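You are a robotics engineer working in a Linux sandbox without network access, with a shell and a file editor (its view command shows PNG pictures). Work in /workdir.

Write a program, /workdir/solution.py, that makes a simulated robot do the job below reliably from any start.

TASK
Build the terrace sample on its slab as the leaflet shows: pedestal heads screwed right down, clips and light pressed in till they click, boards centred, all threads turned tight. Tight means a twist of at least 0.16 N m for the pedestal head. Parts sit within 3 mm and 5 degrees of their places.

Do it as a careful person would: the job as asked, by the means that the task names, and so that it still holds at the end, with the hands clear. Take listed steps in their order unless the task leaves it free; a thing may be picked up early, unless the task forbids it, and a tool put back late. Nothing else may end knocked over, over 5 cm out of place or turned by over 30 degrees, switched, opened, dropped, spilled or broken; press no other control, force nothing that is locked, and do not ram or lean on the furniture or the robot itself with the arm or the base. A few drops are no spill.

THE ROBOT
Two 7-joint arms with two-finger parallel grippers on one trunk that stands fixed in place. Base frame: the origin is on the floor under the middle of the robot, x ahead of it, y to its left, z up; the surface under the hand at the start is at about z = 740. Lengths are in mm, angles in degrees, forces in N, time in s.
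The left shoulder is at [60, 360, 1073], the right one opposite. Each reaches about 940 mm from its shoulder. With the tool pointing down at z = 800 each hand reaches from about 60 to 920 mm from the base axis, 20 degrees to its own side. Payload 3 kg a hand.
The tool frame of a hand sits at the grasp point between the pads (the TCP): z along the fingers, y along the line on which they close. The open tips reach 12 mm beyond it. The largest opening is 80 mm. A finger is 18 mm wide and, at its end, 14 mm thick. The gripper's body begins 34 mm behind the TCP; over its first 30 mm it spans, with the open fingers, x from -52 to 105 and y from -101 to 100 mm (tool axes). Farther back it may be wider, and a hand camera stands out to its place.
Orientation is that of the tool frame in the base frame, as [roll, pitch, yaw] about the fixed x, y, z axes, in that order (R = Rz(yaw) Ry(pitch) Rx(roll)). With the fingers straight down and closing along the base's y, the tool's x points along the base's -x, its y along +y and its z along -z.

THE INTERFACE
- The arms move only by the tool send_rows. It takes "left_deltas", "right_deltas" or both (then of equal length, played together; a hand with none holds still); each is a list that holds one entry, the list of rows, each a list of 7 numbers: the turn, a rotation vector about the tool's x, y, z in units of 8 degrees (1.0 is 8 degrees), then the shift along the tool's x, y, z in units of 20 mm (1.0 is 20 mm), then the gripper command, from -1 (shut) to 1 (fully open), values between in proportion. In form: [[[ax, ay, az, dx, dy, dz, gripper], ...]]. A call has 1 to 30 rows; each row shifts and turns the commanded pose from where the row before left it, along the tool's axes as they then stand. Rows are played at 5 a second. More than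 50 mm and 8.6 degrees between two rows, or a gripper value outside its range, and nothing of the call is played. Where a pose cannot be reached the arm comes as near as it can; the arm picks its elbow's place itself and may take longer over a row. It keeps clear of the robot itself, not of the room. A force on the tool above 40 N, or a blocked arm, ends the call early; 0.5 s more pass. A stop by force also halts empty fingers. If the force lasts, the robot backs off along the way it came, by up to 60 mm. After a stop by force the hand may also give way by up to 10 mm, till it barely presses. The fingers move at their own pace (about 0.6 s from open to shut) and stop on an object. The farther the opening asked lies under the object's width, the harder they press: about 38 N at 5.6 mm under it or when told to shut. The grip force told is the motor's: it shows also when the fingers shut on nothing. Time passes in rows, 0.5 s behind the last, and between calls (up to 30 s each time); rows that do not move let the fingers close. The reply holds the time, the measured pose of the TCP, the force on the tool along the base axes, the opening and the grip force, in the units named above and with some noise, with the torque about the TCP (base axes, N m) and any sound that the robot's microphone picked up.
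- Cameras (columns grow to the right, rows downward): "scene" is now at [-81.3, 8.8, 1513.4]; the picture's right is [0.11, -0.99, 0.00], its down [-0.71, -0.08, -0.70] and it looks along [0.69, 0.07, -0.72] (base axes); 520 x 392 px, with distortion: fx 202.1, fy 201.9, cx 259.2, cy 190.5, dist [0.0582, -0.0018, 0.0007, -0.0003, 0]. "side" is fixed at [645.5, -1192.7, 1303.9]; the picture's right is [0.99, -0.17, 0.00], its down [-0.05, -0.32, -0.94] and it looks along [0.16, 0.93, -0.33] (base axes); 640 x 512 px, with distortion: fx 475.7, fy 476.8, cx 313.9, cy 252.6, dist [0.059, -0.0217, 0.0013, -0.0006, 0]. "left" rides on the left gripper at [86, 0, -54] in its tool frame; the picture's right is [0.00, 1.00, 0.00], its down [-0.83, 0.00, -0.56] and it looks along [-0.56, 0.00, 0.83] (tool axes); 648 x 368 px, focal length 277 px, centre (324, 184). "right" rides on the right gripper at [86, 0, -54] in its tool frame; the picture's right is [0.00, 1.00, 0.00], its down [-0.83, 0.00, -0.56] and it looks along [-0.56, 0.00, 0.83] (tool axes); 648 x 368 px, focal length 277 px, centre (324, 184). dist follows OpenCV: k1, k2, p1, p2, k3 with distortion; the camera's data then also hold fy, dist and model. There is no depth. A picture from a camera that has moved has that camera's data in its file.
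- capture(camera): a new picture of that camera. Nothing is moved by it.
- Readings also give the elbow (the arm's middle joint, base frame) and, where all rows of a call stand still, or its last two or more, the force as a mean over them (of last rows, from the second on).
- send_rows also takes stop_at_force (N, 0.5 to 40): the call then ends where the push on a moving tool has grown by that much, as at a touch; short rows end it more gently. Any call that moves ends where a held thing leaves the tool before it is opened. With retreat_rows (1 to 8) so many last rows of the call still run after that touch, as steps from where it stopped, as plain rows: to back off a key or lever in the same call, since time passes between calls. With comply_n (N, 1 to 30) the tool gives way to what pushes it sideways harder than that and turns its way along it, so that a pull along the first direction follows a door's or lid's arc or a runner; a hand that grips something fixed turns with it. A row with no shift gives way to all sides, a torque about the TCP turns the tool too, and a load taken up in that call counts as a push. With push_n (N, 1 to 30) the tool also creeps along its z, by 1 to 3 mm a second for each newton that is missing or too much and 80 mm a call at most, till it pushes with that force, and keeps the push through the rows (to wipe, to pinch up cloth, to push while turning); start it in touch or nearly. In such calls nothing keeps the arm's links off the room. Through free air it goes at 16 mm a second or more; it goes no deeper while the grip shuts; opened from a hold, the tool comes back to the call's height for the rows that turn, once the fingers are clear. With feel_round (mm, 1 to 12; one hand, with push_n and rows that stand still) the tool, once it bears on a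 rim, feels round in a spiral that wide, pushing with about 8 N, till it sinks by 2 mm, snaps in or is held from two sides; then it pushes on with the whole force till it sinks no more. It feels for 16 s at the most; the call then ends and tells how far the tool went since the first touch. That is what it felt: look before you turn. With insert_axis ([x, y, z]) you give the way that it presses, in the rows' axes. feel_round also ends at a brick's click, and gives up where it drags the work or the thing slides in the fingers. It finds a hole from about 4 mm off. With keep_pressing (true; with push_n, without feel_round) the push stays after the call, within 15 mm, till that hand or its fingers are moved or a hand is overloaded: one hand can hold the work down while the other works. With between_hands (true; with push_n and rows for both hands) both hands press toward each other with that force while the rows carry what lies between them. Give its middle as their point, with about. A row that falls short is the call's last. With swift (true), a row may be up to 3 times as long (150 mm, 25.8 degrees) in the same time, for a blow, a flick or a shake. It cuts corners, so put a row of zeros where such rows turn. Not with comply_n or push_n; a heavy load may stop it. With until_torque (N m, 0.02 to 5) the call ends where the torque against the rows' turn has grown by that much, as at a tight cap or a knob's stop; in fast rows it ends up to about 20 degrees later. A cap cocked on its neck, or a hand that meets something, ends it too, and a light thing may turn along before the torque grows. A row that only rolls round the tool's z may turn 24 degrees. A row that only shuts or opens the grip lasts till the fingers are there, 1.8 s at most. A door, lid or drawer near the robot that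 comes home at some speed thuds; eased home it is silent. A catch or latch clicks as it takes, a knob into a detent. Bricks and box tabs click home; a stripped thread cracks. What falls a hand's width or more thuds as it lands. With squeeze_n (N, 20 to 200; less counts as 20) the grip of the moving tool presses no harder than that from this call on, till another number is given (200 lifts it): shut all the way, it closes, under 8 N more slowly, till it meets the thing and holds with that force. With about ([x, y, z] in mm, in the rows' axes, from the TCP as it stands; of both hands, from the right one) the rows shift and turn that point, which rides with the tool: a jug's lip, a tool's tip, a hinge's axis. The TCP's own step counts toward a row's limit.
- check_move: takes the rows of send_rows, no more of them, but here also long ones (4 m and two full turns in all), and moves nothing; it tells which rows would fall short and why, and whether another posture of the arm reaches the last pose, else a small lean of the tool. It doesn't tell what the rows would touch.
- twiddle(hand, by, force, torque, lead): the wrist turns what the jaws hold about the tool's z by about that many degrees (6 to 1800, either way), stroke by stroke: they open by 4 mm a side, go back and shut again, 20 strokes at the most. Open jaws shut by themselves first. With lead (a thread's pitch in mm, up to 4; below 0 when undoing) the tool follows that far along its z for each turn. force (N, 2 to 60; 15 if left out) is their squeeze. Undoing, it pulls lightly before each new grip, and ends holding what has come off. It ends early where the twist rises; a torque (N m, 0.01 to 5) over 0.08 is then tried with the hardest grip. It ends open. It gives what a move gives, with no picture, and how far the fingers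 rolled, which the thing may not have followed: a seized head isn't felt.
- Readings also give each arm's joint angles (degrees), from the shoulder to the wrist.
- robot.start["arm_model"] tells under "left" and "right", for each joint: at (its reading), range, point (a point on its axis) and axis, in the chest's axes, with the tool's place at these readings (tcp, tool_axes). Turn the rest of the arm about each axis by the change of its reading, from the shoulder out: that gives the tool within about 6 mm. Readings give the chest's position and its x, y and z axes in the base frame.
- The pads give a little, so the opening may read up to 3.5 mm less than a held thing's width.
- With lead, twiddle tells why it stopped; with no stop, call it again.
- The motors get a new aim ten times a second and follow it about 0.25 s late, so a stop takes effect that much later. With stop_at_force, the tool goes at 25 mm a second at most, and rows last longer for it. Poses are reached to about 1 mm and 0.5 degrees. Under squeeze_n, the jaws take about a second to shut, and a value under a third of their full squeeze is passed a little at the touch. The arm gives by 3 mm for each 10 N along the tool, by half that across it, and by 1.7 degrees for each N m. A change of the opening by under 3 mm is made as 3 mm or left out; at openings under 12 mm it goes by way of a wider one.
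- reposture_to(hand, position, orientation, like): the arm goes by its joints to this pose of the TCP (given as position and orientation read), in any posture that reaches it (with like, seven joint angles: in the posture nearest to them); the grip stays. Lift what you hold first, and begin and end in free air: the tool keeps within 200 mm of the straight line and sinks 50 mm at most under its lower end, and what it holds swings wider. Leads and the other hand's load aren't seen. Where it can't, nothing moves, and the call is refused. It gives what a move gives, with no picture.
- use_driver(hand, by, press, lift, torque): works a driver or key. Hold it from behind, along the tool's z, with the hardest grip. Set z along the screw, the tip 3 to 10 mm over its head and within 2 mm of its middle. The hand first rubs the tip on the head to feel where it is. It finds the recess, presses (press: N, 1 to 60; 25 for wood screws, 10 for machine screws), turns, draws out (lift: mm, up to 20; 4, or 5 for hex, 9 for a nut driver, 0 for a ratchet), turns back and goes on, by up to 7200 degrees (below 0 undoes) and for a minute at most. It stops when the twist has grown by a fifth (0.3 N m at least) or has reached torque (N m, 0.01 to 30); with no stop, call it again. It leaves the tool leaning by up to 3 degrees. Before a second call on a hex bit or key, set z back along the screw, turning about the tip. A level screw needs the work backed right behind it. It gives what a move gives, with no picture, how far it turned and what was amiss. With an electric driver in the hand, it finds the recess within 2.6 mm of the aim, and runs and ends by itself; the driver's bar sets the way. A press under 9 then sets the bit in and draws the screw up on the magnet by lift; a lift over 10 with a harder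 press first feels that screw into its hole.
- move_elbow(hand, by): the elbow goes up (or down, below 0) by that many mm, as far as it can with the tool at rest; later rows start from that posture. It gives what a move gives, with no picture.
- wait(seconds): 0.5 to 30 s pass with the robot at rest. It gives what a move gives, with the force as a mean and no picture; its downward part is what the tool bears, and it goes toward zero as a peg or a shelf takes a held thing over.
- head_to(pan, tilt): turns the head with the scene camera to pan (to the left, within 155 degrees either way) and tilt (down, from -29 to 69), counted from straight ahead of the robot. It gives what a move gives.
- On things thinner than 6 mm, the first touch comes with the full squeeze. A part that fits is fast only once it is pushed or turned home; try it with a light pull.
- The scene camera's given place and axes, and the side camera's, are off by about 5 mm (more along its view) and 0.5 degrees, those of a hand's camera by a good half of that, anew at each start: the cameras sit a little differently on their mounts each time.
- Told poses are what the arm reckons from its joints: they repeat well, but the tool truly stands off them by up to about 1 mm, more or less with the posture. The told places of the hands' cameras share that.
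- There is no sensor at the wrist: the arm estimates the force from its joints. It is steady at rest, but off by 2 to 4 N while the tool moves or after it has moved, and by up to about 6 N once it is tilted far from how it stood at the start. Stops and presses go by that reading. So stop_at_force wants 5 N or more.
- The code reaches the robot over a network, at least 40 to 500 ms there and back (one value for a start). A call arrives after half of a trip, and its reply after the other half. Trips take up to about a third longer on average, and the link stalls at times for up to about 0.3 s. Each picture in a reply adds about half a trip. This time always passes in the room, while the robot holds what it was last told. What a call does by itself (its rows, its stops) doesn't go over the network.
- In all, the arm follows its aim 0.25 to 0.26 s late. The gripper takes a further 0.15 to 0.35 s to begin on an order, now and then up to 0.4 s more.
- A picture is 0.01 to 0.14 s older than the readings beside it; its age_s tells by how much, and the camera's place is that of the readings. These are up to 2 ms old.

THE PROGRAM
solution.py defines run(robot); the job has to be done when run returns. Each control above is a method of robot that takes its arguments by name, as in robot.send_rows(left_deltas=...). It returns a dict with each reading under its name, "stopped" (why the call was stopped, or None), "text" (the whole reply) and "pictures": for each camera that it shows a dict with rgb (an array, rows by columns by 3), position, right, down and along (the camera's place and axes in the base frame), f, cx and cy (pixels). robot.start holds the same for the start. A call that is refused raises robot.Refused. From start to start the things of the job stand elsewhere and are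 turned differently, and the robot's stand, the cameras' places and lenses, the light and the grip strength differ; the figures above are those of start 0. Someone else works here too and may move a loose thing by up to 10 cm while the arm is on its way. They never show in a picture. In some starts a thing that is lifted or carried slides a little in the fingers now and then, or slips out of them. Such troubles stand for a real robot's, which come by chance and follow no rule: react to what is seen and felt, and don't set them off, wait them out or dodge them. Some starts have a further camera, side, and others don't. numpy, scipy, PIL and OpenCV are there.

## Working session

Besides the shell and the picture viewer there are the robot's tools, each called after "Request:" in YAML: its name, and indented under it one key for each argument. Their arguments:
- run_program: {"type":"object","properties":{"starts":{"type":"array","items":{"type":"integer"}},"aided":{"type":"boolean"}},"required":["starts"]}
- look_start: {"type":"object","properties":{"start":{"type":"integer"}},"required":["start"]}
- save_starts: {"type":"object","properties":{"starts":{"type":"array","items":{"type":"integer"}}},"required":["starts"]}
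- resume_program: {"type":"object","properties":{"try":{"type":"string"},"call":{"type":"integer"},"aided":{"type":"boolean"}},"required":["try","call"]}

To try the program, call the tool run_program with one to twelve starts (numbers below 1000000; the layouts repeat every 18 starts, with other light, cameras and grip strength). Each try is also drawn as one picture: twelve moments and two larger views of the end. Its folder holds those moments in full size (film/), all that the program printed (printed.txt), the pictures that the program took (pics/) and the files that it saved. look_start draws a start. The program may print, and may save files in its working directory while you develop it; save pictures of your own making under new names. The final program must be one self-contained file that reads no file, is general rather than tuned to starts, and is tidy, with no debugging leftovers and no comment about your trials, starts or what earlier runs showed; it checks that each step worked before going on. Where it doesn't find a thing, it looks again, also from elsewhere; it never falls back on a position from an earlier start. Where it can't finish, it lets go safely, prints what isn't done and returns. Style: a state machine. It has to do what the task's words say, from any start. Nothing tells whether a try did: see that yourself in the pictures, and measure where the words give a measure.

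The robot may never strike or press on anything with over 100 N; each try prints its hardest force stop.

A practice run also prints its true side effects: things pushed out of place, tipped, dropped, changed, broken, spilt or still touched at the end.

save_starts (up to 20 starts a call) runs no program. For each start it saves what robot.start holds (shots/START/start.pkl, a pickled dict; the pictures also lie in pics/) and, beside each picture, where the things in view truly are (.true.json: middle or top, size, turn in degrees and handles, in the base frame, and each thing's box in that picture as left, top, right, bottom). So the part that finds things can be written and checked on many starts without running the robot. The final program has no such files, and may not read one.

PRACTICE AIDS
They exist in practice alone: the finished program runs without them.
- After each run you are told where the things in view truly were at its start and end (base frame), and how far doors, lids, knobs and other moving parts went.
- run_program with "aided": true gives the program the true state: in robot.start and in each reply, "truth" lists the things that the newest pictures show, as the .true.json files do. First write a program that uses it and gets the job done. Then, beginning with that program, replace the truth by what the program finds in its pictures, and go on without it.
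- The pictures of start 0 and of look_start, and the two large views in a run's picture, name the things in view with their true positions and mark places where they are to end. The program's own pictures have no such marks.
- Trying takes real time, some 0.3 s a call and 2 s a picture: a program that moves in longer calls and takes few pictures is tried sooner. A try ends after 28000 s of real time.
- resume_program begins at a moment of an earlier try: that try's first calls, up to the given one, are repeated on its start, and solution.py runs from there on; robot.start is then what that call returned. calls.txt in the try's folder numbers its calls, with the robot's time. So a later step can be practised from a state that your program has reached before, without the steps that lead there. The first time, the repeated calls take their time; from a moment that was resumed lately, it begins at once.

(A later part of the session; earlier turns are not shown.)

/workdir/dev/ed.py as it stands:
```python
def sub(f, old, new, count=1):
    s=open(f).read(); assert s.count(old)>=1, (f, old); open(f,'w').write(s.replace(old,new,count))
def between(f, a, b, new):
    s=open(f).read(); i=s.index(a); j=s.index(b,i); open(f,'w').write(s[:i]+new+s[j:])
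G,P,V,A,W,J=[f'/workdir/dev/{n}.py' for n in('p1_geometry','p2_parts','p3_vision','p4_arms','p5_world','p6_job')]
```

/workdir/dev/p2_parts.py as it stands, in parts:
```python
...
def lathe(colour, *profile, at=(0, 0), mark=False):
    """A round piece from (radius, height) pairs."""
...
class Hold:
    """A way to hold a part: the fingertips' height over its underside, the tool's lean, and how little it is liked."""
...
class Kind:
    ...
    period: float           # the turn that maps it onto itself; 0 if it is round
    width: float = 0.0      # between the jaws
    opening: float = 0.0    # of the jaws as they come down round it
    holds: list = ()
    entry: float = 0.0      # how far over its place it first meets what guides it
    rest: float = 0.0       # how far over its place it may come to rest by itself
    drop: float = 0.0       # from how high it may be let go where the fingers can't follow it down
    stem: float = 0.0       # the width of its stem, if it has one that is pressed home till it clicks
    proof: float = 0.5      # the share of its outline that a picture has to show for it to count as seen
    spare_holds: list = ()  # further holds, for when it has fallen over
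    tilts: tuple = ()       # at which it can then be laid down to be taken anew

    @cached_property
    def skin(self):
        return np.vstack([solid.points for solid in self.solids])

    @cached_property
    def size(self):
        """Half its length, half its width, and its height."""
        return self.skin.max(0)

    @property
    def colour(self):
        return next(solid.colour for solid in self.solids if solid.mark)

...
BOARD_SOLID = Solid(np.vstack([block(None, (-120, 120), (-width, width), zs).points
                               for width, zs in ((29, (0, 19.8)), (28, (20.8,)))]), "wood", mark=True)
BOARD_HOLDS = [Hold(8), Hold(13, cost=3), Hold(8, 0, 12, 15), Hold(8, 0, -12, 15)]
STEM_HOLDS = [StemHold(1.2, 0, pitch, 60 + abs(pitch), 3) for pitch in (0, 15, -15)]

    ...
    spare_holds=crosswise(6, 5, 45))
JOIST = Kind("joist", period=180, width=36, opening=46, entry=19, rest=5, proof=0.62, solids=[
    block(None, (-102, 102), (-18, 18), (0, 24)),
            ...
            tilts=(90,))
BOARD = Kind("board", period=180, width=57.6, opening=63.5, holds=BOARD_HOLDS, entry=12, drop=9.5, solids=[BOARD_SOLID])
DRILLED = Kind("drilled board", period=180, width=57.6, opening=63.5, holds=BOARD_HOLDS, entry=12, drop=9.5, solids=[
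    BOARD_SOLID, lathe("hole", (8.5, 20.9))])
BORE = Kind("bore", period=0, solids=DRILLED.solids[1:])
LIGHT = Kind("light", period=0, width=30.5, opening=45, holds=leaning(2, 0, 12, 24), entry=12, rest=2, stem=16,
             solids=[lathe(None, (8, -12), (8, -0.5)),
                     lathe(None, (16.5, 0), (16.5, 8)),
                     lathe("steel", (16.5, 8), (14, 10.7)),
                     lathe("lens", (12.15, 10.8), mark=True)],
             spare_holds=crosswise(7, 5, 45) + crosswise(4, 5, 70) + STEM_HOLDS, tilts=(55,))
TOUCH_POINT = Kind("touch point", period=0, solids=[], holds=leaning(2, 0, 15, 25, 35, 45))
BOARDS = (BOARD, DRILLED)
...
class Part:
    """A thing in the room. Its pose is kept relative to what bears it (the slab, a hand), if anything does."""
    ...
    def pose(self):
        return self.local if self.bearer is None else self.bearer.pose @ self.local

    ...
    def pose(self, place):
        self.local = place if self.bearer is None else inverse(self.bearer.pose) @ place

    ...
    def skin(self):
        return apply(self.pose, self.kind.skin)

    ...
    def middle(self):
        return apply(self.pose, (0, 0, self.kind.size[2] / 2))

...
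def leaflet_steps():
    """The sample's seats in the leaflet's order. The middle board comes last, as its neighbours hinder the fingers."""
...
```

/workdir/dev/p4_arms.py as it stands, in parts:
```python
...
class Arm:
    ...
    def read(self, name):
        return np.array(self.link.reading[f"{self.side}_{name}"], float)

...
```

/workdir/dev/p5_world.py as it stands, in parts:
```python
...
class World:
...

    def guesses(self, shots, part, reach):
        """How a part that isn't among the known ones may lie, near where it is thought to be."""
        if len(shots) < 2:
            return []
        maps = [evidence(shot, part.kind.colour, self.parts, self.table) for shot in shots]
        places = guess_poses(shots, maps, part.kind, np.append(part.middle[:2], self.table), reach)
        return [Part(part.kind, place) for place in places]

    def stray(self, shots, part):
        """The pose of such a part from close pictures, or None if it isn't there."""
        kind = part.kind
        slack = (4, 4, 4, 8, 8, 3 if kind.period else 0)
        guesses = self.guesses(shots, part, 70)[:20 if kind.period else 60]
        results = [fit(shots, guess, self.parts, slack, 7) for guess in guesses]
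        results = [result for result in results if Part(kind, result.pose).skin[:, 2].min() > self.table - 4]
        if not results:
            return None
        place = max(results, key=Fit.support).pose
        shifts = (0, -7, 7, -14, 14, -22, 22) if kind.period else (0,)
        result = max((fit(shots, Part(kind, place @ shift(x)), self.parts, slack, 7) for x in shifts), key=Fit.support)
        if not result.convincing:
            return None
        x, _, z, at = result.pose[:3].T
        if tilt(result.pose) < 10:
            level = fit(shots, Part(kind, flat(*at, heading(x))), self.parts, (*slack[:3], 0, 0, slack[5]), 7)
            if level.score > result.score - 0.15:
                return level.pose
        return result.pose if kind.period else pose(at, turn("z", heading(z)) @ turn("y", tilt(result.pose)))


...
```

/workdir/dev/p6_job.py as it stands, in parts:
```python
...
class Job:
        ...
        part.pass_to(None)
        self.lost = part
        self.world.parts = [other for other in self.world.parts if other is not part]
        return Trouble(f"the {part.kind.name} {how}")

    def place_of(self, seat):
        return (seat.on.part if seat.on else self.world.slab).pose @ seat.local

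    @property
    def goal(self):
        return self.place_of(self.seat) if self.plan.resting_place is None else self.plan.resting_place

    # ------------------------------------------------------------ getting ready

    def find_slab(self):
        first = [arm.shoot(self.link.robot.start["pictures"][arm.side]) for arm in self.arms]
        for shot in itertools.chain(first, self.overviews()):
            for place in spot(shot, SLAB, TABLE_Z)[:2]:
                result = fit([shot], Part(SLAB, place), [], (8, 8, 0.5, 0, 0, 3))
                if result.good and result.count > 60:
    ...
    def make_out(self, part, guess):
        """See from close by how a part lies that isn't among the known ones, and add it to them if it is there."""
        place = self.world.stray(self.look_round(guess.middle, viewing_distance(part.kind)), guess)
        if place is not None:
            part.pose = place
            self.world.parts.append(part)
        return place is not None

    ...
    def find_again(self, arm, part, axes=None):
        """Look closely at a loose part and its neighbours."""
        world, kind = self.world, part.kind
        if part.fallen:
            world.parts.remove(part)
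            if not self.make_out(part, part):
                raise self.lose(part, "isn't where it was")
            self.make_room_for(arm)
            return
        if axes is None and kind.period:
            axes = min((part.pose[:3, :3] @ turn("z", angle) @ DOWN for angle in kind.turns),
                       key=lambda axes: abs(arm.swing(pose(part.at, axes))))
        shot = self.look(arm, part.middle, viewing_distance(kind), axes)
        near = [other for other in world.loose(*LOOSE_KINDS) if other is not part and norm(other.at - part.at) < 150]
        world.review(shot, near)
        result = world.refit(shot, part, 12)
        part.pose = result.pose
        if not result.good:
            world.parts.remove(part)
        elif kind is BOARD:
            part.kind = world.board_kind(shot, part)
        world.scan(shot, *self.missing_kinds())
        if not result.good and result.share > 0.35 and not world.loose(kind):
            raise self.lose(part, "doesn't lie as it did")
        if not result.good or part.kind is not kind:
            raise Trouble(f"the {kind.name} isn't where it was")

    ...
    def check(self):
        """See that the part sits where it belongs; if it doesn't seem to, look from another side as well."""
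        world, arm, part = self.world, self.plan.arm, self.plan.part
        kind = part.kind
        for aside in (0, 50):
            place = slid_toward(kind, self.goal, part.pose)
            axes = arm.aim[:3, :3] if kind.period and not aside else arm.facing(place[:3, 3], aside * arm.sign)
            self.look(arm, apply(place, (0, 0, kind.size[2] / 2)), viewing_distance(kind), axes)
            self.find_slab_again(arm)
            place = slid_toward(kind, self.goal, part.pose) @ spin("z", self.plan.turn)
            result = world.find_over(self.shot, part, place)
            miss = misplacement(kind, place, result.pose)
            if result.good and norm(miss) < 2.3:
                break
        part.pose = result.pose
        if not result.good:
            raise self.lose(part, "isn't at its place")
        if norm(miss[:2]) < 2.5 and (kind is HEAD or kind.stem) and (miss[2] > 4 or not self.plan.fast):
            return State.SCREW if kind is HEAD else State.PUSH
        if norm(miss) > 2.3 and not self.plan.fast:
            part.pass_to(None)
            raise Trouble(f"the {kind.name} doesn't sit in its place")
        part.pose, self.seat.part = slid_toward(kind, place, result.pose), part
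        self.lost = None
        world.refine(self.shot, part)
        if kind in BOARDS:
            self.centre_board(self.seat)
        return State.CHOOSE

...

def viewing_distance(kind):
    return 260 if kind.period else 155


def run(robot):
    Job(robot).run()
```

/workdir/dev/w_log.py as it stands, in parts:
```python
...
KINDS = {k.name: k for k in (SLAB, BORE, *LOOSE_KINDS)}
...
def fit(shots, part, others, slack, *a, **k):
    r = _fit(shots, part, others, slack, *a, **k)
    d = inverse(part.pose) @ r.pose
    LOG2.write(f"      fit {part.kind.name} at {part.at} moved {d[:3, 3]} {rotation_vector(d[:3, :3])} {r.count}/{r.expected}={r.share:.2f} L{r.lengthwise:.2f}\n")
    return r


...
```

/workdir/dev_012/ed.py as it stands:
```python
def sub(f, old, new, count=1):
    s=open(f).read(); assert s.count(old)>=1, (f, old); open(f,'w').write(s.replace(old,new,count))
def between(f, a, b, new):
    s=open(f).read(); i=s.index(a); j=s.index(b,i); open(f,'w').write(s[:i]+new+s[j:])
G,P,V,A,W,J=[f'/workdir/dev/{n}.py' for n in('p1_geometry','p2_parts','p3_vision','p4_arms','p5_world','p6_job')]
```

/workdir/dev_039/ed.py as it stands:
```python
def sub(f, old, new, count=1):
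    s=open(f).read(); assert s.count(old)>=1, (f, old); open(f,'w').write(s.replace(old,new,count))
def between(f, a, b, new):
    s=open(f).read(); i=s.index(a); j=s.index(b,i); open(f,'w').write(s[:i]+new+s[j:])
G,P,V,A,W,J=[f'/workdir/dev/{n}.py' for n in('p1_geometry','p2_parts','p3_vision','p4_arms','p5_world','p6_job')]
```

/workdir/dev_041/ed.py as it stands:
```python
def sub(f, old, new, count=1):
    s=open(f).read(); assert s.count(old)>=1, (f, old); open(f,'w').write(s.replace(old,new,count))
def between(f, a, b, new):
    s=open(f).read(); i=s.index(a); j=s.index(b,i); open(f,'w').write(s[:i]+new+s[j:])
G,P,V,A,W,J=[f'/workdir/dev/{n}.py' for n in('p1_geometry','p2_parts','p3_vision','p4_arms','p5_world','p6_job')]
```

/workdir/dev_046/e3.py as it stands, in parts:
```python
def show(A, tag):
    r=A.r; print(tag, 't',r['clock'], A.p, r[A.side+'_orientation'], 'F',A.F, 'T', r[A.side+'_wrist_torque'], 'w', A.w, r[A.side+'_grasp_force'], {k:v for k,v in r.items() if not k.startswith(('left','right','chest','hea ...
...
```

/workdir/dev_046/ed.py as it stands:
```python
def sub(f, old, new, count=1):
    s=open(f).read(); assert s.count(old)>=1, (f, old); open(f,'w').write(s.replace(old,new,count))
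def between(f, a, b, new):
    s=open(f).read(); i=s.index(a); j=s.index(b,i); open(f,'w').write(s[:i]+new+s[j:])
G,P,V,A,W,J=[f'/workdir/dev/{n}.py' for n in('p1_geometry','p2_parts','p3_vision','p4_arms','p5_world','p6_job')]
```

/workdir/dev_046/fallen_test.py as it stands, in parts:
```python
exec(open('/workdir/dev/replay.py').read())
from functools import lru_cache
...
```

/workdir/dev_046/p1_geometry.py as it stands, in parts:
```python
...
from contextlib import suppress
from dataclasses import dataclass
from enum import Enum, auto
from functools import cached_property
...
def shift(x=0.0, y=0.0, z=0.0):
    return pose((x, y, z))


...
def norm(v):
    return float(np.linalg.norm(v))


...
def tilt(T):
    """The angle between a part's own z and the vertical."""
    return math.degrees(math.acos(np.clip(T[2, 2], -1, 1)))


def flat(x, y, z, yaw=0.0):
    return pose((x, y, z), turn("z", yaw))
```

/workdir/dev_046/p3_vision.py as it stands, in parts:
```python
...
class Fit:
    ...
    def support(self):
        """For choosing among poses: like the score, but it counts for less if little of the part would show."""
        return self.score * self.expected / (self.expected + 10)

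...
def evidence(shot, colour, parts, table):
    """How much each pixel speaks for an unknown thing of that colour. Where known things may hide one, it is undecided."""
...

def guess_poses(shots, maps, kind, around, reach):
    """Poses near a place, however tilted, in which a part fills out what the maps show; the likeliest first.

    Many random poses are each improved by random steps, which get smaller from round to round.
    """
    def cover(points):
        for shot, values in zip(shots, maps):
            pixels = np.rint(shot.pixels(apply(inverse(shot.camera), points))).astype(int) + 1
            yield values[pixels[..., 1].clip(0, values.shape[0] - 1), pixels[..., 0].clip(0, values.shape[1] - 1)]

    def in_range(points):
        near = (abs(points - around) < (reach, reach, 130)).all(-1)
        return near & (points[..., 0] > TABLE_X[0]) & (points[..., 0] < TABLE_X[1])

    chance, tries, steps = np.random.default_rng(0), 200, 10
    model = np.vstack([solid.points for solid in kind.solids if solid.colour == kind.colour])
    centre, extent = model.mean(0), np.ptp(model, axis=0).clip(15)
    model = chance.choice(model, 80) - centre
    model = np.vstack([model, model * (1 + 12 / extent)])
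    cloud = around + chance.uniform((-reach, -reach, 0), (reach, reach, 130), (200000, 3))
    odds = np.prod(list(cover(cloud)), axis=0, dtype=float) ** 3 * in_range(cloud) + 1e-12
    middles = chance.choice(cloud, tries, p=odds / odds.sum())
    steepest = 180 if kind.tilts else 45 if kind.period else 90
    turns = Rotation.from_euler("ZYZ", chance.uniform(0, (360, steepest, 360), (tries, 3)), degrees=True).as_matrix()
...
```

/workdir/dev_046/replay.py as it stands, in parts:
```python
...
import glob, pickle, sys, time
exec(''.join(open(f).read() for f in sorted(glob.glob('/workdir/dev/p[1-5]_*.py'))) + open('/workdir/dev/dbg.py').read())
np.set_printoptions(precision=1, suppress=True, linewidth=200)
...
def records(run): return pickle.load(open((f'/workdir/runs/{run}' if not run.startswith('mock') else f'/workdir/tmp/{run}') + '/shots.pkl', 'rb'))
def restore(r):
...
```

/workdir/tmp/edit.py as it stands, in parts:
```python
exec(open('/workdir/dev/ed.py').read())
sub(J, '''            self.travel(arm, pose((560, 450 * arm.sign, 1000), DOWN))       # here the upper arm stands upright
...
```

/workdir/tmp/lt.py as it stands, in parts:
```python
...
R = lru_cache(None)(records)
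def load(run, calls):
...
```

View /workdir/tmp/v.png

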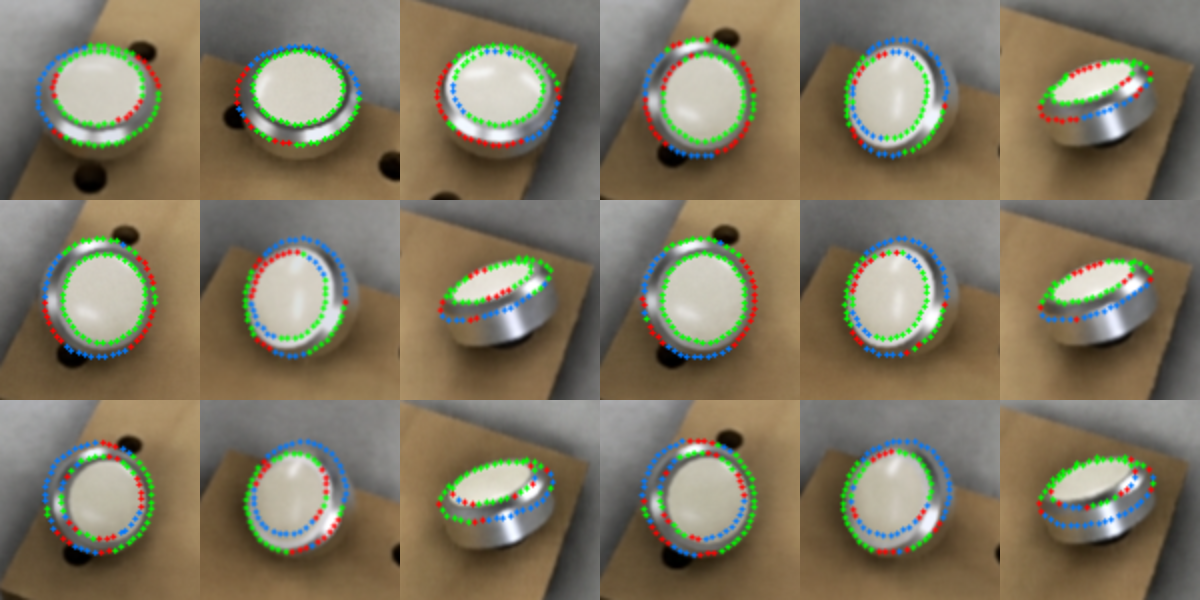

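```bash
cd /workdir && rm -rf dev_052 && cp -r dev dev_052 && python3 - <<'E'
exec(open('/workdir/dev/ed.py').read())
sub(G,'from dataclasses import dataclass\n','from dataclasses import dataclass, replace\n')
sub(P,'''    @property
    def colour(self):
        return next(solid.colour for solid in self.solids if solid.mark)
''','''    @property
    def colours(self):
        return list(dict.fromkeys(solid.colour for solid in self.solids if solid.mark))
''')
sub(P,'''TOUCH_POINT = Kind(''','''# The light's body mirrors what it lies on. Once it has fallen, any edge counts for its rims, and its stem may show.
FALLEN_LOOKS = {LIGHT: replace(LIGHT, proof=0.55, solids=[
    lathe("dark", (7, -12), (8, -8), (8, -0.5), mark=True), lathe("hole", (16.5, 0)), lathe(None, (16.5, 0), (16.5, 8)),
    lathe("hole", (16.5, 8), (14, 10.7)), LIGHT.solids[-1]])}
TOUCH_POINT = Kind(''')
sub(V,'def guess_poses(shots, maps, kind, around, reach):','def guess_poses(shots, maps, kind, colour, around, reach):')
sub(V,'if solid.colour == kind.colour])','if solid.colour == colour])')
sub(W,'''        if len(shots) < 2:
            return []
        maps = [evidence(shot, part.kind.colour, self.parts, self.table) for shot in shots]
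        places = guess_poses(shots, maps, part.kind, np.append(part.middle[:2], self.table), reach)
        return [Part(part.kind, place) for place in places]
''','''        kind, ranked = FALLEN_LOOKS.get(part.kind, part.kind), []
        for colour in kind.colours if len(shots) > 1 else ():
            maps = [evidence(shot, colour, self.parts, self.table) for shot in shots]
            ranked += enumerate(guess_poses(shots, maps, kind, colour, np.append(part.middle[:2], self.table), reach))
        return [Part(kind, place) for _, place in sorted(ranked, key=lambda guess: guess[0])]
''')
sub(W,'''        kind = part.kind
        slack = (4, 4, 4, 8, 8''','''        kind = FALLEN_LOOKS.get(part.kind, part.kind)
        slack = (4, 4, 4, 8, 8''')
E
grep -n "\.colour\b" dev/p[2-6]*.py | grep -v "solid.colour"
cat > tmp/lt2.py <<'E'
exec(open('/workdir/tmp/lt.py').read().split("if __name__")[0])
from multiprocessing import Pool
def triples(run):
    out=[]; rs=[r for r in R(run) if r['seat']==19 and r['state'] in ('FIND_FALLEN','SIGHT')]
    def ray(r): p=r['pic']; return np.array(p['position']),np.array(p['along'])
    i=0
    while i+2<len(rs):
        A=0;b=0
        for r in rs[i:i+3]:
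            o,d=ray(r); M=np.eye(3)-np.outer(d,d); A=A+M; b=b+M@o
        q=np.linalg.solve(A+1e-9*np.eye(3),b); err=max(norm(np.cross(q-ray(r)[0],ray(r)[1])) for r in rs[i:i+3])
        if err<6: out.append((run,[r['call'] for r in rs[i:i+3]],q,np.mean([norm(q-ray(r)[0]) for r in rs[i:i+3]]))); i+=3
        else: i+=1
    return out
def one(t):
    run,calls,q,d=t
    shots,w=load(run,calls); w.parts=[p for p in w.parts if p.kind is not LIGHT]; part=Part(LIGHT,flat(*q[:2],w.table))
    if 300<d<320:
        g=w.guesses(shots,part,190); return f"{run[-3:]} {calls[0]} far {np.int32(q)} "+str([np.int32(x.middle).tolist()+[round(tilt(x.pose))] for k,x in enumerate(g) if all(norm(x.middle-o.middle)>45 for o in g[:k])][:4]),None
    g=w.guesses(shots,part,70)[:60]; slack=(4,4,4,8,8,0)
    res=[fit(shots,x,w.parts,slack,7) for x in g]; res=[r for r in res if Part(LIGHT,r.pose).skin[:,2].min()>w.table-4]
    if not res: return f"{run[-3:]} {calls[0]} near {np.int32(q)} none",None
    r=max(res,key=Fit.support); r=fit(shots,Part(r.kind,r.pose),w.parts,slack,7)
    return f"{run[-3:]} {calls[0]} near {np.int32(q)} -> {r.pose[:3,3]} t{tilt(r.pose):.0f} {r.count}/{r.expected}={r.share:.2f} L{r.lengthwise:.2f} {'YES' if r.convincing else ''}",None
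if __name__=='__main__':
    T=triples('052_start254')+triples('052_start256')[:16]+triples('052_start256')[-16:]+triples('052_start257')[:12]+triples('052_start261')[:10]
    with Pool(6) as p:
        for s,_ in p.imap(one,T): print(s)
E
nproc; time OMP_NUM_THREADS=1 python3 tmp/lt2.py
```

```text
2
254 552 far [646 -93 747] [[554, 45, 757, 98], [632, -162, 773, 170], [561, -53, 764, 57], [541, -151, 746, 29]]
254 558 near [ 633 -163  763] -> [ 634.5 -162.7  760.1] t2 194/250=0.78 L0.85 YES
254 577 far [647 -87 747] [[554, 47, 757, 96], [632, -163, 772, 173], [564, -54, 755, 105], [501, -47, 777, 64]]
254 583 near [ 634 -162  763] -> [ 634.1 -162.5  759.8] t1 198/252=0.79 L0.79 YES
254 601 far [644 -86 745] [[536, -114, 861, 97], [632, -162, 773, 175], [551, -40, 747, 102], [526, 19, 752, 88]]
254 607 near [ 632 -160  763] -> [ 633.9 -162.2  759.8] t2 169/255=0.66 L0.60 YES
256 551 far [641 -88 745] [[559, -36, 762, 60], [623, -170, 760, 8], [531, -134, 746, 174], [532, -190, 735, 6]]
256 557 near [ 624 -170  761] -> [ 623.6 -169.3  759.6] t1 185/255=0.73 L0.68 YES
256 576 far [638 -85 745] [[559, -35, 761, 61], [609, -161, 775, 134], [529, -135, 734, 1], [533, -190, 738, 8]]
256 582 near [ 616 -163  769] -> [ 618.9 -166.7  761.9] t40 150/235=0.64 L0.62 YES
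256 588 near [ 529 -160  736] -> [ 586.6 -189.2  833.4] t144 117/226=0.52 L0.03 
256 594 far [ 637 -230  744] [[681, -30, 772, 97], [616, -165, 764, 41], [737, -41, 762, 38], [537, -286, 745, 1]]
256 600 near [ 616 -165  767] -> [ 618.9 -166.7  762.2] t41 144/236=0.61 L0.58 YES
256 606 near [ 527 -142  736] -> [ 564.9 -150.4  814.2] t147 38/162=0.23 L0.25 
256 612 far [ 798 -270  745] [[637, -143, 752, 66], [731, -449, 776, 96], [640, -369, 833, 31], [705, -382, 870, 70]]
256 618 near [ 615 -166  766] -> [ 618.9 -166.6  762.1] t41 153/237=0.65 L0.62 YES
256 624 near [ 624 -448  830] -> [ 608.  -493.6  759.8] t73 36/145=0.25 L0.27 
256 631 far [640  59 744] [[511, 147, 818, 78], [507, -42, 859, 11], [507, 139, 863, 101], [517, 43, 747, 89]]
256 638 near [512 -39 858] -> [535.4 -18.7 839.1] t100 47/151=0.31 L0.26 
256 645 near [779  45 855] -> [729.5 -15.4 864.6] t87 48/131=0.37 L0.15 
256 651 far [641 370 743] [[510, 386, 752, 80], [517, 224, 753, 116], [510, 514, 750, 80], [750, 198, 862, 49]]
256 657 near [527 222 748] -> [513.8 226.1 846.4] t88 33/151=0.22 L0.21 
256 750 near [516 -15 852] -> [513.4 -39.  770. ] t49 35/156=0.22 L0.30 
256 756 far [ 639 -229  746] [[751, -42, 758, 30], [619, -165, 769, 36], [682, -29, 771, 96], [530, -143, 748, 163]]
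256 762 near [ 528 -147  740] -> [ 575.3 -189.3  843.8] t141 148/309=0.48 L0.08 
256 768 near [ 611 -157  776] -> [ 619.  -166.5  760.5] t28 104/236=0.44 L0.37 
256 774 near [ 615 -164  768] -> [ 619.9 -165.4  757.9] t22 98/244=0.40 L0.43 
256 782 far [ 616 -164  746] [[690, -26, 779, 56], [614, -168, 768, 42], [502, -271, 837, 40], [619, -94, 748, 174]]
256 788 near [ 610 -163  776] -> [ 618.8 -166.6  760.6] t28 97/234=0.41 L0.39 
256 794 near [622 -97 740] -> [ 620.1 -167.   761.3] t31 97/248=0.39 L0.38 
256 800 far [ 640 -230  746] [[681, -32, 772, 93], [529, -147, 735, 5], [766, -55, 751, 71], [505, -102, 860, 98]]
256 806 near [ 529 -146  738] -> [ 535.4 -204.6  846.7] t124 63/328=0.19 L0.21 
256 813 near [ 618 -166  768] -> [ 620.1 -165.8  761.1] t41 115/236=0.49 L0.51 
256 819 far [ 799 -271  747] [[638, -165, 752, 67], [736, -450, 768, 90], [701, -461, 798, 58], [943, -449, 743, 124]]
256 825 near [ 610 -165  777] -> [ 619.  -166.4  759.8] t33 102/231=0.44 L0.42 
256 831 near [ 617 -164  768] -> [ 619.8 -165.4  758. ] t21 103/248=0.42 L0.41 
256 847 far [634 -82 745] [[636, -145, 744, 117], [559, -73, 805, 130], [684, -50, 788, 58], [527, -64, 748, 169]]
256 853 near [ 627 -169  775] -> [ 624.3 -169.9  759.4] t2 192/240=0.80 L0.84 YES
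257 538 far [ 642 -106  747] [[566, -97, 753, 62], [542, -286, 752, 53], [638, -268, 757, 93], [538, -224, 746, 54]]
257 544 near [ 529 -101  746] -> [ 540.3 -123.5  807. ] t111 52/153=0.34 L0.19 
257 551 near [ 548 -217  758] -> [ 577.6 -221.7  815. ] t84 20/137=0.15 L0.17 
257 557 far [ 640 -230  744] [[623, -252, 760, 84], [497, -108, 847, 79], [531, -145, 749, 161], [539, -251, 743, 12]]
257 563 near [ 540 -253  742] -> [ 512.8 -206.2  830.1] t89 41/196=0.21 L0.32 
257 569 near [ 531 -150  746] -> [ 550.5 -158.1  820.9] t101 21/66=0.32 L0.27 
257 575 far [ 800 -272  744] [[956, -93, 817, 48], [924, -166, 760, 132], [627, -243, 760, 95], [665, -131, 799, 66]]
257 581 near [ 924 -171  760] -> [ 934.9 -109.3  754.6] t41 102/194=0.53 L0.29 
257 587 near [ 930 -126  852] -> [957.2 -76.9 809. ] t58 73/154=0.47 L0.57 
257 594 far [639  59 745] [[514, 136, 799, 89], [510, -38, 860, 142], [518, 170, 752, 88], [518, 39, 748, 92]]
257 601 near [513 -31 858] -> [517.3 -24.2 794.9] t64 47/165=0.28 L0.33 
257 608 near [528 167 737] -> [508.2 110.4 838.4] t96 55/187=0.29 L0.31 
261 553 far [652 -97 747] [[588, -91, 795, 56], [528, 14, 747, 175], [580, -41, 749, 98], [527, -187, 741, 28]]
261 559 near [ 528 -191  749] -> [ 593.8 -201.9  836.4] t147 15/142=0.11 L0.08 
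261 566 near [531  15 737] -> [521.3  77.5 799.9] t63 67/229=0.29 L0.28 
261 573 far [ 639 -230  746] [[748, -69, 757, 43], [525, -133, 747, 172], [662, -38, 750, 87], [528, -195, 746, 178]]
261 579 near [ 527 -194  746] -> [ 530.6 -264.5  860.5] t90 36/215=0.17 L0.24 
261 585 near [ 526 -130  747] -> [505.5 -92.6 759.6] t64 55/179=0.31 L0.29 
261 591 far [ 798 -272  745] [[635, -168, 753, 63], [898, -115, 764, 123], [903, -106, 854, 90], [728, -450, 783, 91]]
261 597 near [ 898 -118  763] -> [909.5 -57.8 764.7] t38 93/183=0.51 L0.56 
261 604 near [947 -84 818] -> [932.7 -48.7 812.4] t39 86/214=0.40 L0.44 
261 611 far [640  61 743] [[518, 121, 748, 89], [519, -20, 826, 67], [513, 120, 810, 85], [526, 248, 810, 96]]
real	2m43.766s
user	5m16.297s
sys	0m3.092s
```

```bash
cd /workdir && cat > tmp/lt3.py <<'E'
exec(open('/workdir/tmp/lt2.py').read().split("def one(t)")[0])
def one(t):
    run,calls,q,d=t
    shots,w=load(run,calls); w.parts=[p for p in w.parts if p.kind is not LIGHT]; part=Part(LIGHT,flat(*q[:2],w.table))
    t0=time.time(); g=w.guesses(shots,part,190); n=len(g); g=g[:120]; slack=(4,4,4,8,8,0)
    res=[(fit(shots,x,w.parts,slack,5),i) for i,x in enumerate(g)]; res=[r for r in res if Part(LIGHT,r[0].pose).skin[:,2].min()>w.table-4]
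    res.sort(key=lambda r:-r[0].support())
    top=[(r,i) for k,(r,i) in enumerate(res) if all(norm((r.pose-o.pose)[:3,3])>45 for o,_ in res[:k])][:3]
    return f"{run[-3:]} {calls[0]} far {np.int32(q)} n{n} {time.time()-t0:.0f}s "+' | '.join(f"#{i} {np.int32(r.pose[:3,3])} t{tilt(r.pose):.0f} {r.count}/{r.expected} S{r.support():.2f}" for r,i in top)
if __name__=='__main__':
    T=triples('052_start254')+triples('052_start256')+triples('052_start257')
    T=[t for t in T if 300<t[3]<320 and t[2][0]<700 and -260<t[2][1]<0]
    with Pool(2) as p:
        for s in p.imap(one,T): print(s)
E
time OMP_NUM_THREADS=1 python3 tmp/lt3.py
```

```text
254 552 far [646 -93 747] n285 10s #5 [ 633 -163  760] t7 94/129 S1.31 | #44 [560  46 789] t99 23/86 S0.50 | #62 [559 -67 757] t44 22/105 S0.48
254 577 far [647 -87 747] n278 10s #3 [ 634 -163  759] t5 101/135 S1.35 | #62 [ 509 -192  756] t90 19/82 S0.48 | #100 [716 -37 752] t55 7/20 S0.48
254 601 far [644 -86 745] n267 10s #3 [ 633 -162  760] t5 95/134 S1.36 | #116 [721 -35 754] t55 9/26 S0.57 | #16 [558  48 783] t91 28/80 S0.50
256 551 far [641 -88 745] n262 10s #1 [ 623 -170  758] t8 94/134 S1.28 | #94 [541   5 824] t99 34/103 S0.48 | #115 [511  30 758] t89 22/72 S0.47
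256 576 far [638 -85 745] n251 10s #3 [ 619 -166  762] t41 86/131 S1.29 | #95 [515 -12 853] t78 44/133 S0.57 | #26 [547 -38 750] t58 18/104 S0.32
256 594 far [ 637 -230  744] n209 9s #1 [ 618 -165  761] t38 71/121 S1.08 | #25 [ 537 -197  762] t151 14/114 S0.29 | #4 [734 -44 760] t32 24/113 S0.29
256 756 far [ 639 -229  746] n226 9s #1 [ 620 -165  764] t34 56/116 S0.83 | #113 [ 493 -102  852] t81 55/158 S0.50 | #39 [ 549 -284  765] t134 21/116 S0.35
256 782 far [ 616 -164  746] n262 9s #1 [ 618 -166  761] t39 78/124 S1.14 | #85 [ 614 -111  761] t124 20/109 S0.42 | #3 [ 500 -269  835] t33 39/206 S0.40
256 800 far [ 640 -230  746] n212 9s #9 [ 619 -167  761] t45 71/118 S1.13 | #26 [765 -50 752] t73 21/114 S0.40 | #5 [ 509 -100  863] t95 40/145 S0.38
256 847 far [634 -82 745] n260 9s #1 [ 623 -169  758] t7 94/130 S1.33 | #83 [516  -6 861] t92 52/132 S0.74 | #106 [ 503 -187  764] t142 23/100 S0.36
257 538 far [ 642 -106  747] n254 10s #26 [ 635 -251  761] t175 97/127 S1.45 | #50 [562 -80 764] t103 26/103 S0.53 | #88 [564  34 787] t90 15/65 S0.43
257 557 far [ 640 -230  744] n218 9s #2 [ 639 -248  762] t89 40/83 S0.82 | #65 [ 492 -103  856] t122 30/126 S0.47 | #21 [ 545 -227  756] t162 14/119 S0.28
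257 696 far [ 640 -230  747] n229 10s #0 [ 639 -249  760] t87 39/87 S0.81 | #48 [593 -86 753] t106 22/63 S0.54 | #93 [ 538 -252  769] t104 12/114 S0.30
257 860 far [ 638 -231  745] n235 10s #10 [ 636 -256  757] t123 40/89 S0.83 | #66 [620 -89 753] t85 15/96 S0.48 | #32 [568 -91 755] t70 31/127 S0.43
257 1037 far [ 639 -230  746] n221 10s #6 [ 634 -250  757] t159 58/110 S1.01 | #26 [568 -86 753] t93 20/54 S0.54 | #54 [614 -90 753] t88 11/88 S0.45
real	1m18.439s
user	2m24.164s
sys	0m0.946s
```

```bash
cd /workdir && cat > tmp/lt4.py <<'E'
exec(open('/workdir/tmp/lt.py').read().split("if __name__")[0])
import os,re
from multiprocessing import Pool
R=lru_cache(1)(records)
def cases():
    out=[]
    for d in sorted(glob.glob('/workdir/runs/0[2-5]*')):
        if not os.path.exists(d+'/shots.pkl'): continue
        for l in open(d+'/log.txt'):
            m=re.match(r'\[(\d+)\] t\d+ FIND_FALLEN>(CHOOSE|CHECK) cpu\S+ ([a-z ]+) \[([^\]]+)\]',l)
            if m: out.append((os.path.basename(d),int(m[1]),m[3],np.array(m[4].split(),float)))
    return out
def one(t):
    run,call,name,true=t
    try:
        rs=[r for r in R(run) if r['call']>call][:3]; got=[restore(r) for r in rs]
    except Exception as e: return f'{run} {e}'
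    shots=[g[0] for g in got]
    nxt=[r for r in R(run) if r['call']>call][3]; w=restore(nxt)[1]
    A=0;b=0
    for r in rs:
        o,d=np.array(r['pic']['position']),np.array(r['pic']['along']); M=np.eye(3)-np.outer(d,d); A=A+M; b=b+M@o
    q=np.linalg.solve(A+1e-9*np.eye(3),b)
    if max(norm(np.cross(q-np.array(r['pic']['position']),np.array(r['pic']['along']))) for r in rs)>6: return f'{run} {call} no triple'
    kind=KINDS[name]; part=Part(kind,flat(*q[:2],w.table)); t0=time.time()
    g=w.guesses(shots,part,190)
    def rank(ps):
        ap=[x for k,x in enumerate(ps) if all(norm(x.middle-o.middle)>45 for o in ps[:k])]
        return next((i for i,x in enumerate(ap) if norm((x.middle-true)[:2])<(60 if kind.period else 45)),None)
    slack=(4,4,4,8,8,3 if kind.period else 0)
    res=[fit(shots,x,w.parts,slack,7) for x in g[:20 if kind.period else 60]]; res=[r for r in res if Part(kind,r.pose).skin[:,2].min()>w.table-4]
    res.sort(key=lambda r:-r.support())
    return f"{run} {call} {name} off {abs(true-q)[:2].max():.0f} colour {rank(g)} fit {rank([Part(kind,r.pose) for r in res])} S{res[0].support() if res else 0:.2f}"
if __name__=='__main__':
    T=cases(); print(len(T))
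    with Pool(2) as p:
        for s in p.imap(one,T,3): print(s,flush=True)
E
time OMP_NUM_THREADS=1 python3 tmp/lt4.py > tmp/lt4.txt; grep -c "colour 0 fit 0" tmp/lt4.txt; grep -v "colour 0 fit 0" tmp/lt4.txt
```

```text
38
51
023_start9 400 clip off 318 colour None fit None S0.00
050_start260 343 clip off 141 colour 0 fit 1 S1.53
050_start260 413 clip off 56 colour None fit None S1.23
050_start260 1086 clip off 76 colour None fit None S0.32
051_start260 553 light off 87 colour 1 fit 0 S1.29
051_start260 756 light off 50 colour 0 fit 5 S0.42
052_start254 550 light off 69 colour 1 fit 0 S1.32
052_start254 574 light off 75 colour 1 fit 0 S1.38
052_start254 598 light off 76 colour 1 fit 0 S1.36
052_start256 549 light off 81 colour 1 fit 0 S1.24
052_start256 731 light off 248 colour None fit None S0.50
052_start256 780 light off 3 colour 1 fit 0 S1.14
052_start257 536 light off 212 colour 1 fit 5 S1.45
real	1m29.139s
user	2m45.572s
sys	0m1.782s
```

```bash
cd /workdir && python3 - <<'E'
exec(open('/workdir/dev/ed.py').read())
s=open(P).read()
a=s.index("# The light's body mirrors"); b=s.index("TOUCH_POINT = Kind(")
open(P,'w').write(s[:a]+s[b:])
sub(P,'''    tilts: tuple = ()       # at which it can then be laid down to be taken anew
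''','''    tilts: tuple = ()       # at which it can then be laid down to be taken anew
    fallen_solids: list = ()    # what it is then sought by, if not by its usual colours

    @cached_property
    def as_fallen(self):
        return replace(self, solids=self.fallen_solids, view=220) if self.fallen_solids else self
''')
sub(P,'''    proof: float = 0.5 ''','''    view: float = 155.0     # from how far it is best seen
    proof: float = 0.5 ''')
sub(P,'entry=19, rest=5, proof=0.62, solids=[','entry=19, rest=5, view=260, proof=0.62, solids=[')
sub(P,'''BOARD = Kind("board", period=180, width=57.6, opening=63.5, holds=BOARD_HOLDS, entry=12, drop=9.5, solids=[BOARD_SOLID])
DRILLED = Kind("drilled board", period=180, width=57.6, opening=63.5, holds=BOARD_HOLDS, entry=12, drop=9.5, solids=[
    BOARD_SOLID, lathe("hole", (8.5, 20.9))])
''','''BOARD = Kind("board", period=180, width=57.6, opening=63.5, entry=12, drop=9.5, view=260, solids=[BOARD_SOLID],
             holds=[Hold(8), Hold(13, cost=3), Hold(8, 0, 12, 15), Hold(8, 0, -12, 15)])
DRILLED = replace(BOARD, name="drilled board", solids=[BOARD_SOLID, lathe("hole", (8.5, 20.9))])
''')
sub(P,'BOARD_HOLDS = [Hold(8), Hold(13, cost=3), Hold(8, 0, 12, 15), Hold(8, 0, -12, 15)]\n','')
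sub(P,''' + STEM_HOLDS, tilts=(55,))
''',''' + STEM_HOLDS, tilts=(55,),
             # Its body mirrors whatever it lies on, so any edge has to count for its rims.
             fallen_solids=[lathe("dark", (7, -12), (8, -8), (8, -0.5), mark=True),
                            lathe("edge", (16.5, 0)),
                            lathe(None, (16.5, 0), (16.5, 8)),
                            lathe("edge", (16.5, 8), (14, 10.7)),
                            lathe("lens", (12.15, 10.8), mark=True)])
''')
for f in (P,V):
    s=open(f).read().replace('"hole"','"edge"'); open(f,'w').write(s)
s=open(W).read()
a=s.index("    def guesses("); b=s.index("        shifts = (0, -7, 7, -14, 14, -22, 22)")
s=s[:a]+'''    def fit_freely(self, shots, kind, place):
        return fit(shots, Part(kind, place), self.parts, (4, 4, 4, 8, 8, 3 if kind.period else 0), 7)

    def guesses(self, shots, part, reach):
        """How a part that isn't among the known ones may lie, near where it is thought to be; the best fit first."""
        kind, results = part.kind.as_fallen, []
        for colour in kind.colours if len(shots) > 1 else ():
            maps = [evidence(shot, colour, self.parts, self.table) for shot in shots]
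            places = guess_poses(shots, maps, kind, colour, np.append(part.middle[:2], self.table), reach)
            results += [self.fit_freely(shots, kind, place) for place in places[:20 if kind.period else 60]]
        guesses = [Part(part.kind, result.pose) for result in sorted(results, key=Fit.support, reverse=True)]
        return [guess for guess in guesses if guess.skin[:, 2].min() > self.table - 4]

    def stray(self, shots, part):
        """The pose of such a part from close pictures, or None if it isn't there."""
        kind, guesses = part.kind.as_fallen, self.guesses(shots, part, 70)
        if not guesses:
            return None
'''+s[b:]
open(W,'w').write(s)
sub(W,'''        result = max((fit(shots, Part(kind, place @ shift(x)), self.parts, slack, 7) for x in shifts), key=Fit.support)
''','''        places = [guesses[0].pose @ shift(x) for x in shifts] + [part.pose]
        result = max((self.fit_freely(shots, kind, place) for place in places), key=Fit.support)
''')
sub(W,'self.parts, (*slack[:3], 0, 0, slack[5]), 7)','self.parts, (4, 4, 4, 0, 0, 3 if kind.period else 0), 7)')
s=open(J).read()
s=s.replace('''def viewing_distance(kind):
    return 260 if kind.period else 155


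''','').replace('viewing_distance(part.kind)','part.kind.as_fallen.view').replace('viewing_distance(kind)','kind.view')
open(J,'w').write(s)
E
grep -n "view\b" dev/p6_job.py; sed -n '/def fit_freely/,/^def slid/p' dev/p5_world.py; awk 'length>125{print FILENAME": "FNR}' dev/p[1-6]_*.py; time python3 dev/fallen_test.py
```

```text
108:            tool = arm.view(point, distance + further, axes)
116:            raise Trouble(f"the {arm.side} camera can't get a view of {np.round(point)}")
143:        """Bring the slab's pose up to date from the newest picture, or else from a wider view."""
294:            world.review(shot, world.loose(*LOOSE_KINDS))
309:                world.review(shot, world.loose(*LOOSE_KINDS))
327:        place = self.world.stray(self.look_round(guess.middle, part.kind.as_fallen.view), guess)
350:        shot = self.look(arm, part.middle, kind.view, axes)
352:        world.review(shot, near)
638:            self.look(arm, apply(place, (0, 0, kind.size[2] / 2)), kind.view, axes)
    def fit_freely(self, shots, kind, place):
        return fit(shots, Part(kind, place), self.parts, (4, 4, 4, 8, 8, 3 if kind.period else 0), 7)

    def guesses(self, shots, part, reach):
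        """How a part that isn't among the known ones may lie, near where it is thought to be; the best fit first."""
        kind, results = part.kind.as_fallen, []
        for colour in kind.colours if len(shots) > 1 else ():
            maps = [evidence(shot, colour, self.parts, self.table) for shot in shots]
            places = guess_poses(shots, maps, kind, colour, np.append(part.middle[:2], self.table), reach)
            results += [self.fit_freely(shots, kind, place) for place in places[:20 if kind.period else 60]]
        guesses = [Part(part.kind, result.pose) for result in sorted(results, key=Fit.support, reverse=True)]
        return [guess for guess in guesses if guess.skin[:, 2].min() > self.table - 4]

    def stray(self, shots, part):
        """The pose of such a part from close pictures, or None if it isn't there."""
        kind, guesses = part.kind.as_fallen, self.guesses(shots, part, 70)
        if not guesses:
            return None
        shifts = (0, -7, 7, -14, 14, -22, 22) if kind.period else (0,)
        places = [guesses[0].pose @ shift(x) for x in shifts] + [part.pose]
        result = max((self.fit_freely(shots, kind, place) for place in places), key=Fit.support)
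        if not result.convincing:
            return None
        x, _, z, at = result.pose[:3].T
        if tilt(result.pose) < 10:
            level = fit(shots, Part(kind, flat(*at, heading(x))), self.parts, (4, 4, 4, 0, 0, 3 if kind.period else 0), 7)
            if level.score > result.score - 0.15:
                return level.pose
        return result.pose if kind.period else pose(at, turn("z", heading(z)) @ turn("y", tilt(result.pose)))


def slid_toward(kind, place, actual):
0 head far [[727, -99, 765], [918, 87, 772]] true (727, -99, 0)
1 head far [[837, -101, 759], [726, -98, 765]] true (847, -96, 132)
2 head far [[696, 28, 779], [843, -99, 774], [507, 195, 768], [584, 247, 763]] true (697, 29, 0)
3 head far [[839, -82, 757], [507, 151, 782]] true (837, -95, 132)
4 head [838.6 -87.3 766. ] tilt 131 low 0.5 share 0.90 true (837, -95, 132) 4.0s
5 head [838.6 -87.5 766.1] tilt 131 low 0.6 share 0.88 true (837, -95, 132) 3.8s
6 head far [[726, -98, 765], [786, -417, 844], [742, -406, 854]] true (727, -99, 0)
7 clip far [[618, -154, 760], [672, -81, 748]] true (672, -82, 90)
8 clip [672.8 -81.1 748.2] tilt 84 low -0.9 share 0.86 true (672, -82, 90) 2.6s
9 head [ 726.5 -113.4  764.7] tilt 71 low -1.1 share 0.89 true (731, -97, 71) 4.7s
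10 head far [[775, -94, 778], [934, -57, 808], [920, 84, 775], [773, 79, 765]] true (775, -93, 0)
11 head [774.4 -92.5 776.9] tilt 13 low 8.9 share 0.67 true (775, -93, 0) 4.5sTraceback (most recent call last):
  File "/workdir/dev/fallen_test.py", line 14, in <module>
    case = CASES[i]; shots, w, kind, rs = load(case); t = time.time()
                                          ~~~~^^^^^^
  File "/workdir/dev/fallen_test.py", line 8, in load
    rs = [next(r for r in R(run) if r['call'] >= c) for c in calls]
                          ~^^^^^
  File "<string>", line 8, in records
FileNotFoundError: [Errno 2] No such file or directory: '/workdir/runs/019_start9/shots.pkl'

real	0m51.346s
user	0m52.470s
sys	0m0.242s
```

```bash
cd /workdir && ls runs/0{19,20,21}_start9/shots.pkl; python3 dev/fallen_test.py 11 18 19 20 21 22 2>&1 | tail -7; sed 's#/workdir/dev/p\[#/workdir/dev_052/p[#' dev/replay.py > tmp/replay_old.py; sed 's#/workdir/dev/replay.py#/workdir/tmp/replay_old.py#' dev/fallen_test.py > tmp/fallen_test_old.py; python3 tmp/fallen_test_old.py 7 11 18 19 20 21 22 2>&1 | tail -7; df -h /workdir | tail -1
```

```text
runs/020_start9/shots.pkl
    case = CASES[i]; shots, w, kind, rs = load(case); t = time.time()
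                                          ~~~~^^^^^^
  File "/workdir/dev/fallen_test.py", line 8, in load
    rs = [next(r for r in R(run) if r['call'] >= c) for c in calls]
                          ~^^^^^
  File "<string>", line 8, in records
FileNotFoundError: [Errno 2] No such file or directory: '/workdir/runs/021_start9/shots.pkl'
    case = CASES[i]; shots, w, kind, rs = load(case); t = time.time()
                                          ~~~~^^^^^^
  File "/workdir/tmp/fallen_test_old.py", line 8, in load
    rs = [next(r for r in R(run) if r['call'] >= c) for c in calls]
                          ~^^^^^
  File "<string>", line 8, in records
FileNotFoundError: [Errno 2] No such file or directory: '/workdir/runs/021_start9/shots.pkl'
/dev/vda        252G  6.9G   75G   9% /ls: cannot access 'runs/019_start9/shots.pkl': No such file or directory
ls: cannot access 'runs/021_start9/shots.pkl': No such file or directory
```

```bash
cd /workdir && cat > tmp/lt5.py <<'E'
import sys
exec(open(sys.argv[1]).read())
import os,re
SEATS=[s.kind for s in leaflet_steps()]
n=0
for d in sorted(glob.glob('/workdir/runs/0[1-5]*')):
    if not os.path.exists(d+'/shots.pkl') or '051_' in d: continue
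    run=os.path.basename(d); lines=open(d+'/log.txt').read().splitlines(); ends=[]
    for k,l in enumerate(lines):
        if re.match(r'\[(\d+)\] t\d+ FIND_FALLEN>(CHOOSE|CHECK)',l):
            nx=next((m for m in lines[k+1:] if m.startswith('[')),None)
            if nx: ends.append(int(re.match(r'\[(\d+)',nx)[1]))
    if not ends: continue
    rec=records(run)
    for e in ends:
        rs=[r for r in rec if r['call']<=e][-3:]
        A=0;b=0
        for r in rs:
            o,dd=np.array(r['pic']['position']),np.array(r['pic']['along']); M=np.eye(3)-np.outer(dd,dd); A=A+M; b=b+M@o
        q=np.linalg.solve(A+1e-9*np.eye(3),b)
        try: got=[restore(r) for r in rs]
        except Exception: continue
        w=got[-1][1]; kind=SEATS[rs[-1]['seat']]
        p=w.stray([g[0] for g in got],Part(kind,flat(*q[:2],w.table)))
        print(run,e,kind.name,None if p is None else (np.round(p[:3,3]).tolist(),round(tilt(p))),flush=True)
E
export OMP_NUM_THREADS=1; (python3 tmp/lt5.py tmp/replay_old.py > tmp/o.txt 2>&1 &  python3 tmp/lt5.py dev/replay.py > tmp/n.txt 2>&1; wait); wc -l tmp/o.txt tmp/n.txt; diff tmp/o.txt tmp/n.txt
```

```text
  59 tmp/o.txt
  59 tmp/n.txt
 118 total
15c15
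< 023_start9 432 clip ([665.0, -345.0, 751.0], 179)
---
> 023_start9 432 clip ([665.0, -345.0, 741.0], 0)
30c30
< 040_start234 588 light ([630.0, -224.0, 759.0], 0)
---
> 040_start234 588 light None
48,49c48,49
< 050_start260 673 clip ([724.0, -107.0, 753.0], 179)
< 050_start260 739 clip ([656.0, -73.0, 753.0], 179)
---
> 050_start260 673 clip ([724.0, -107.0, 742.0], 0)
> 050_start260 739 clip ([656.0, -73.0, 743.0], 0)
58c58
< 052_start256 857 light ([625.0, -170.0, 760.0], 0)
---
> 052_start256 857 light ([624.0, -170.0, 759.0], 0)
```

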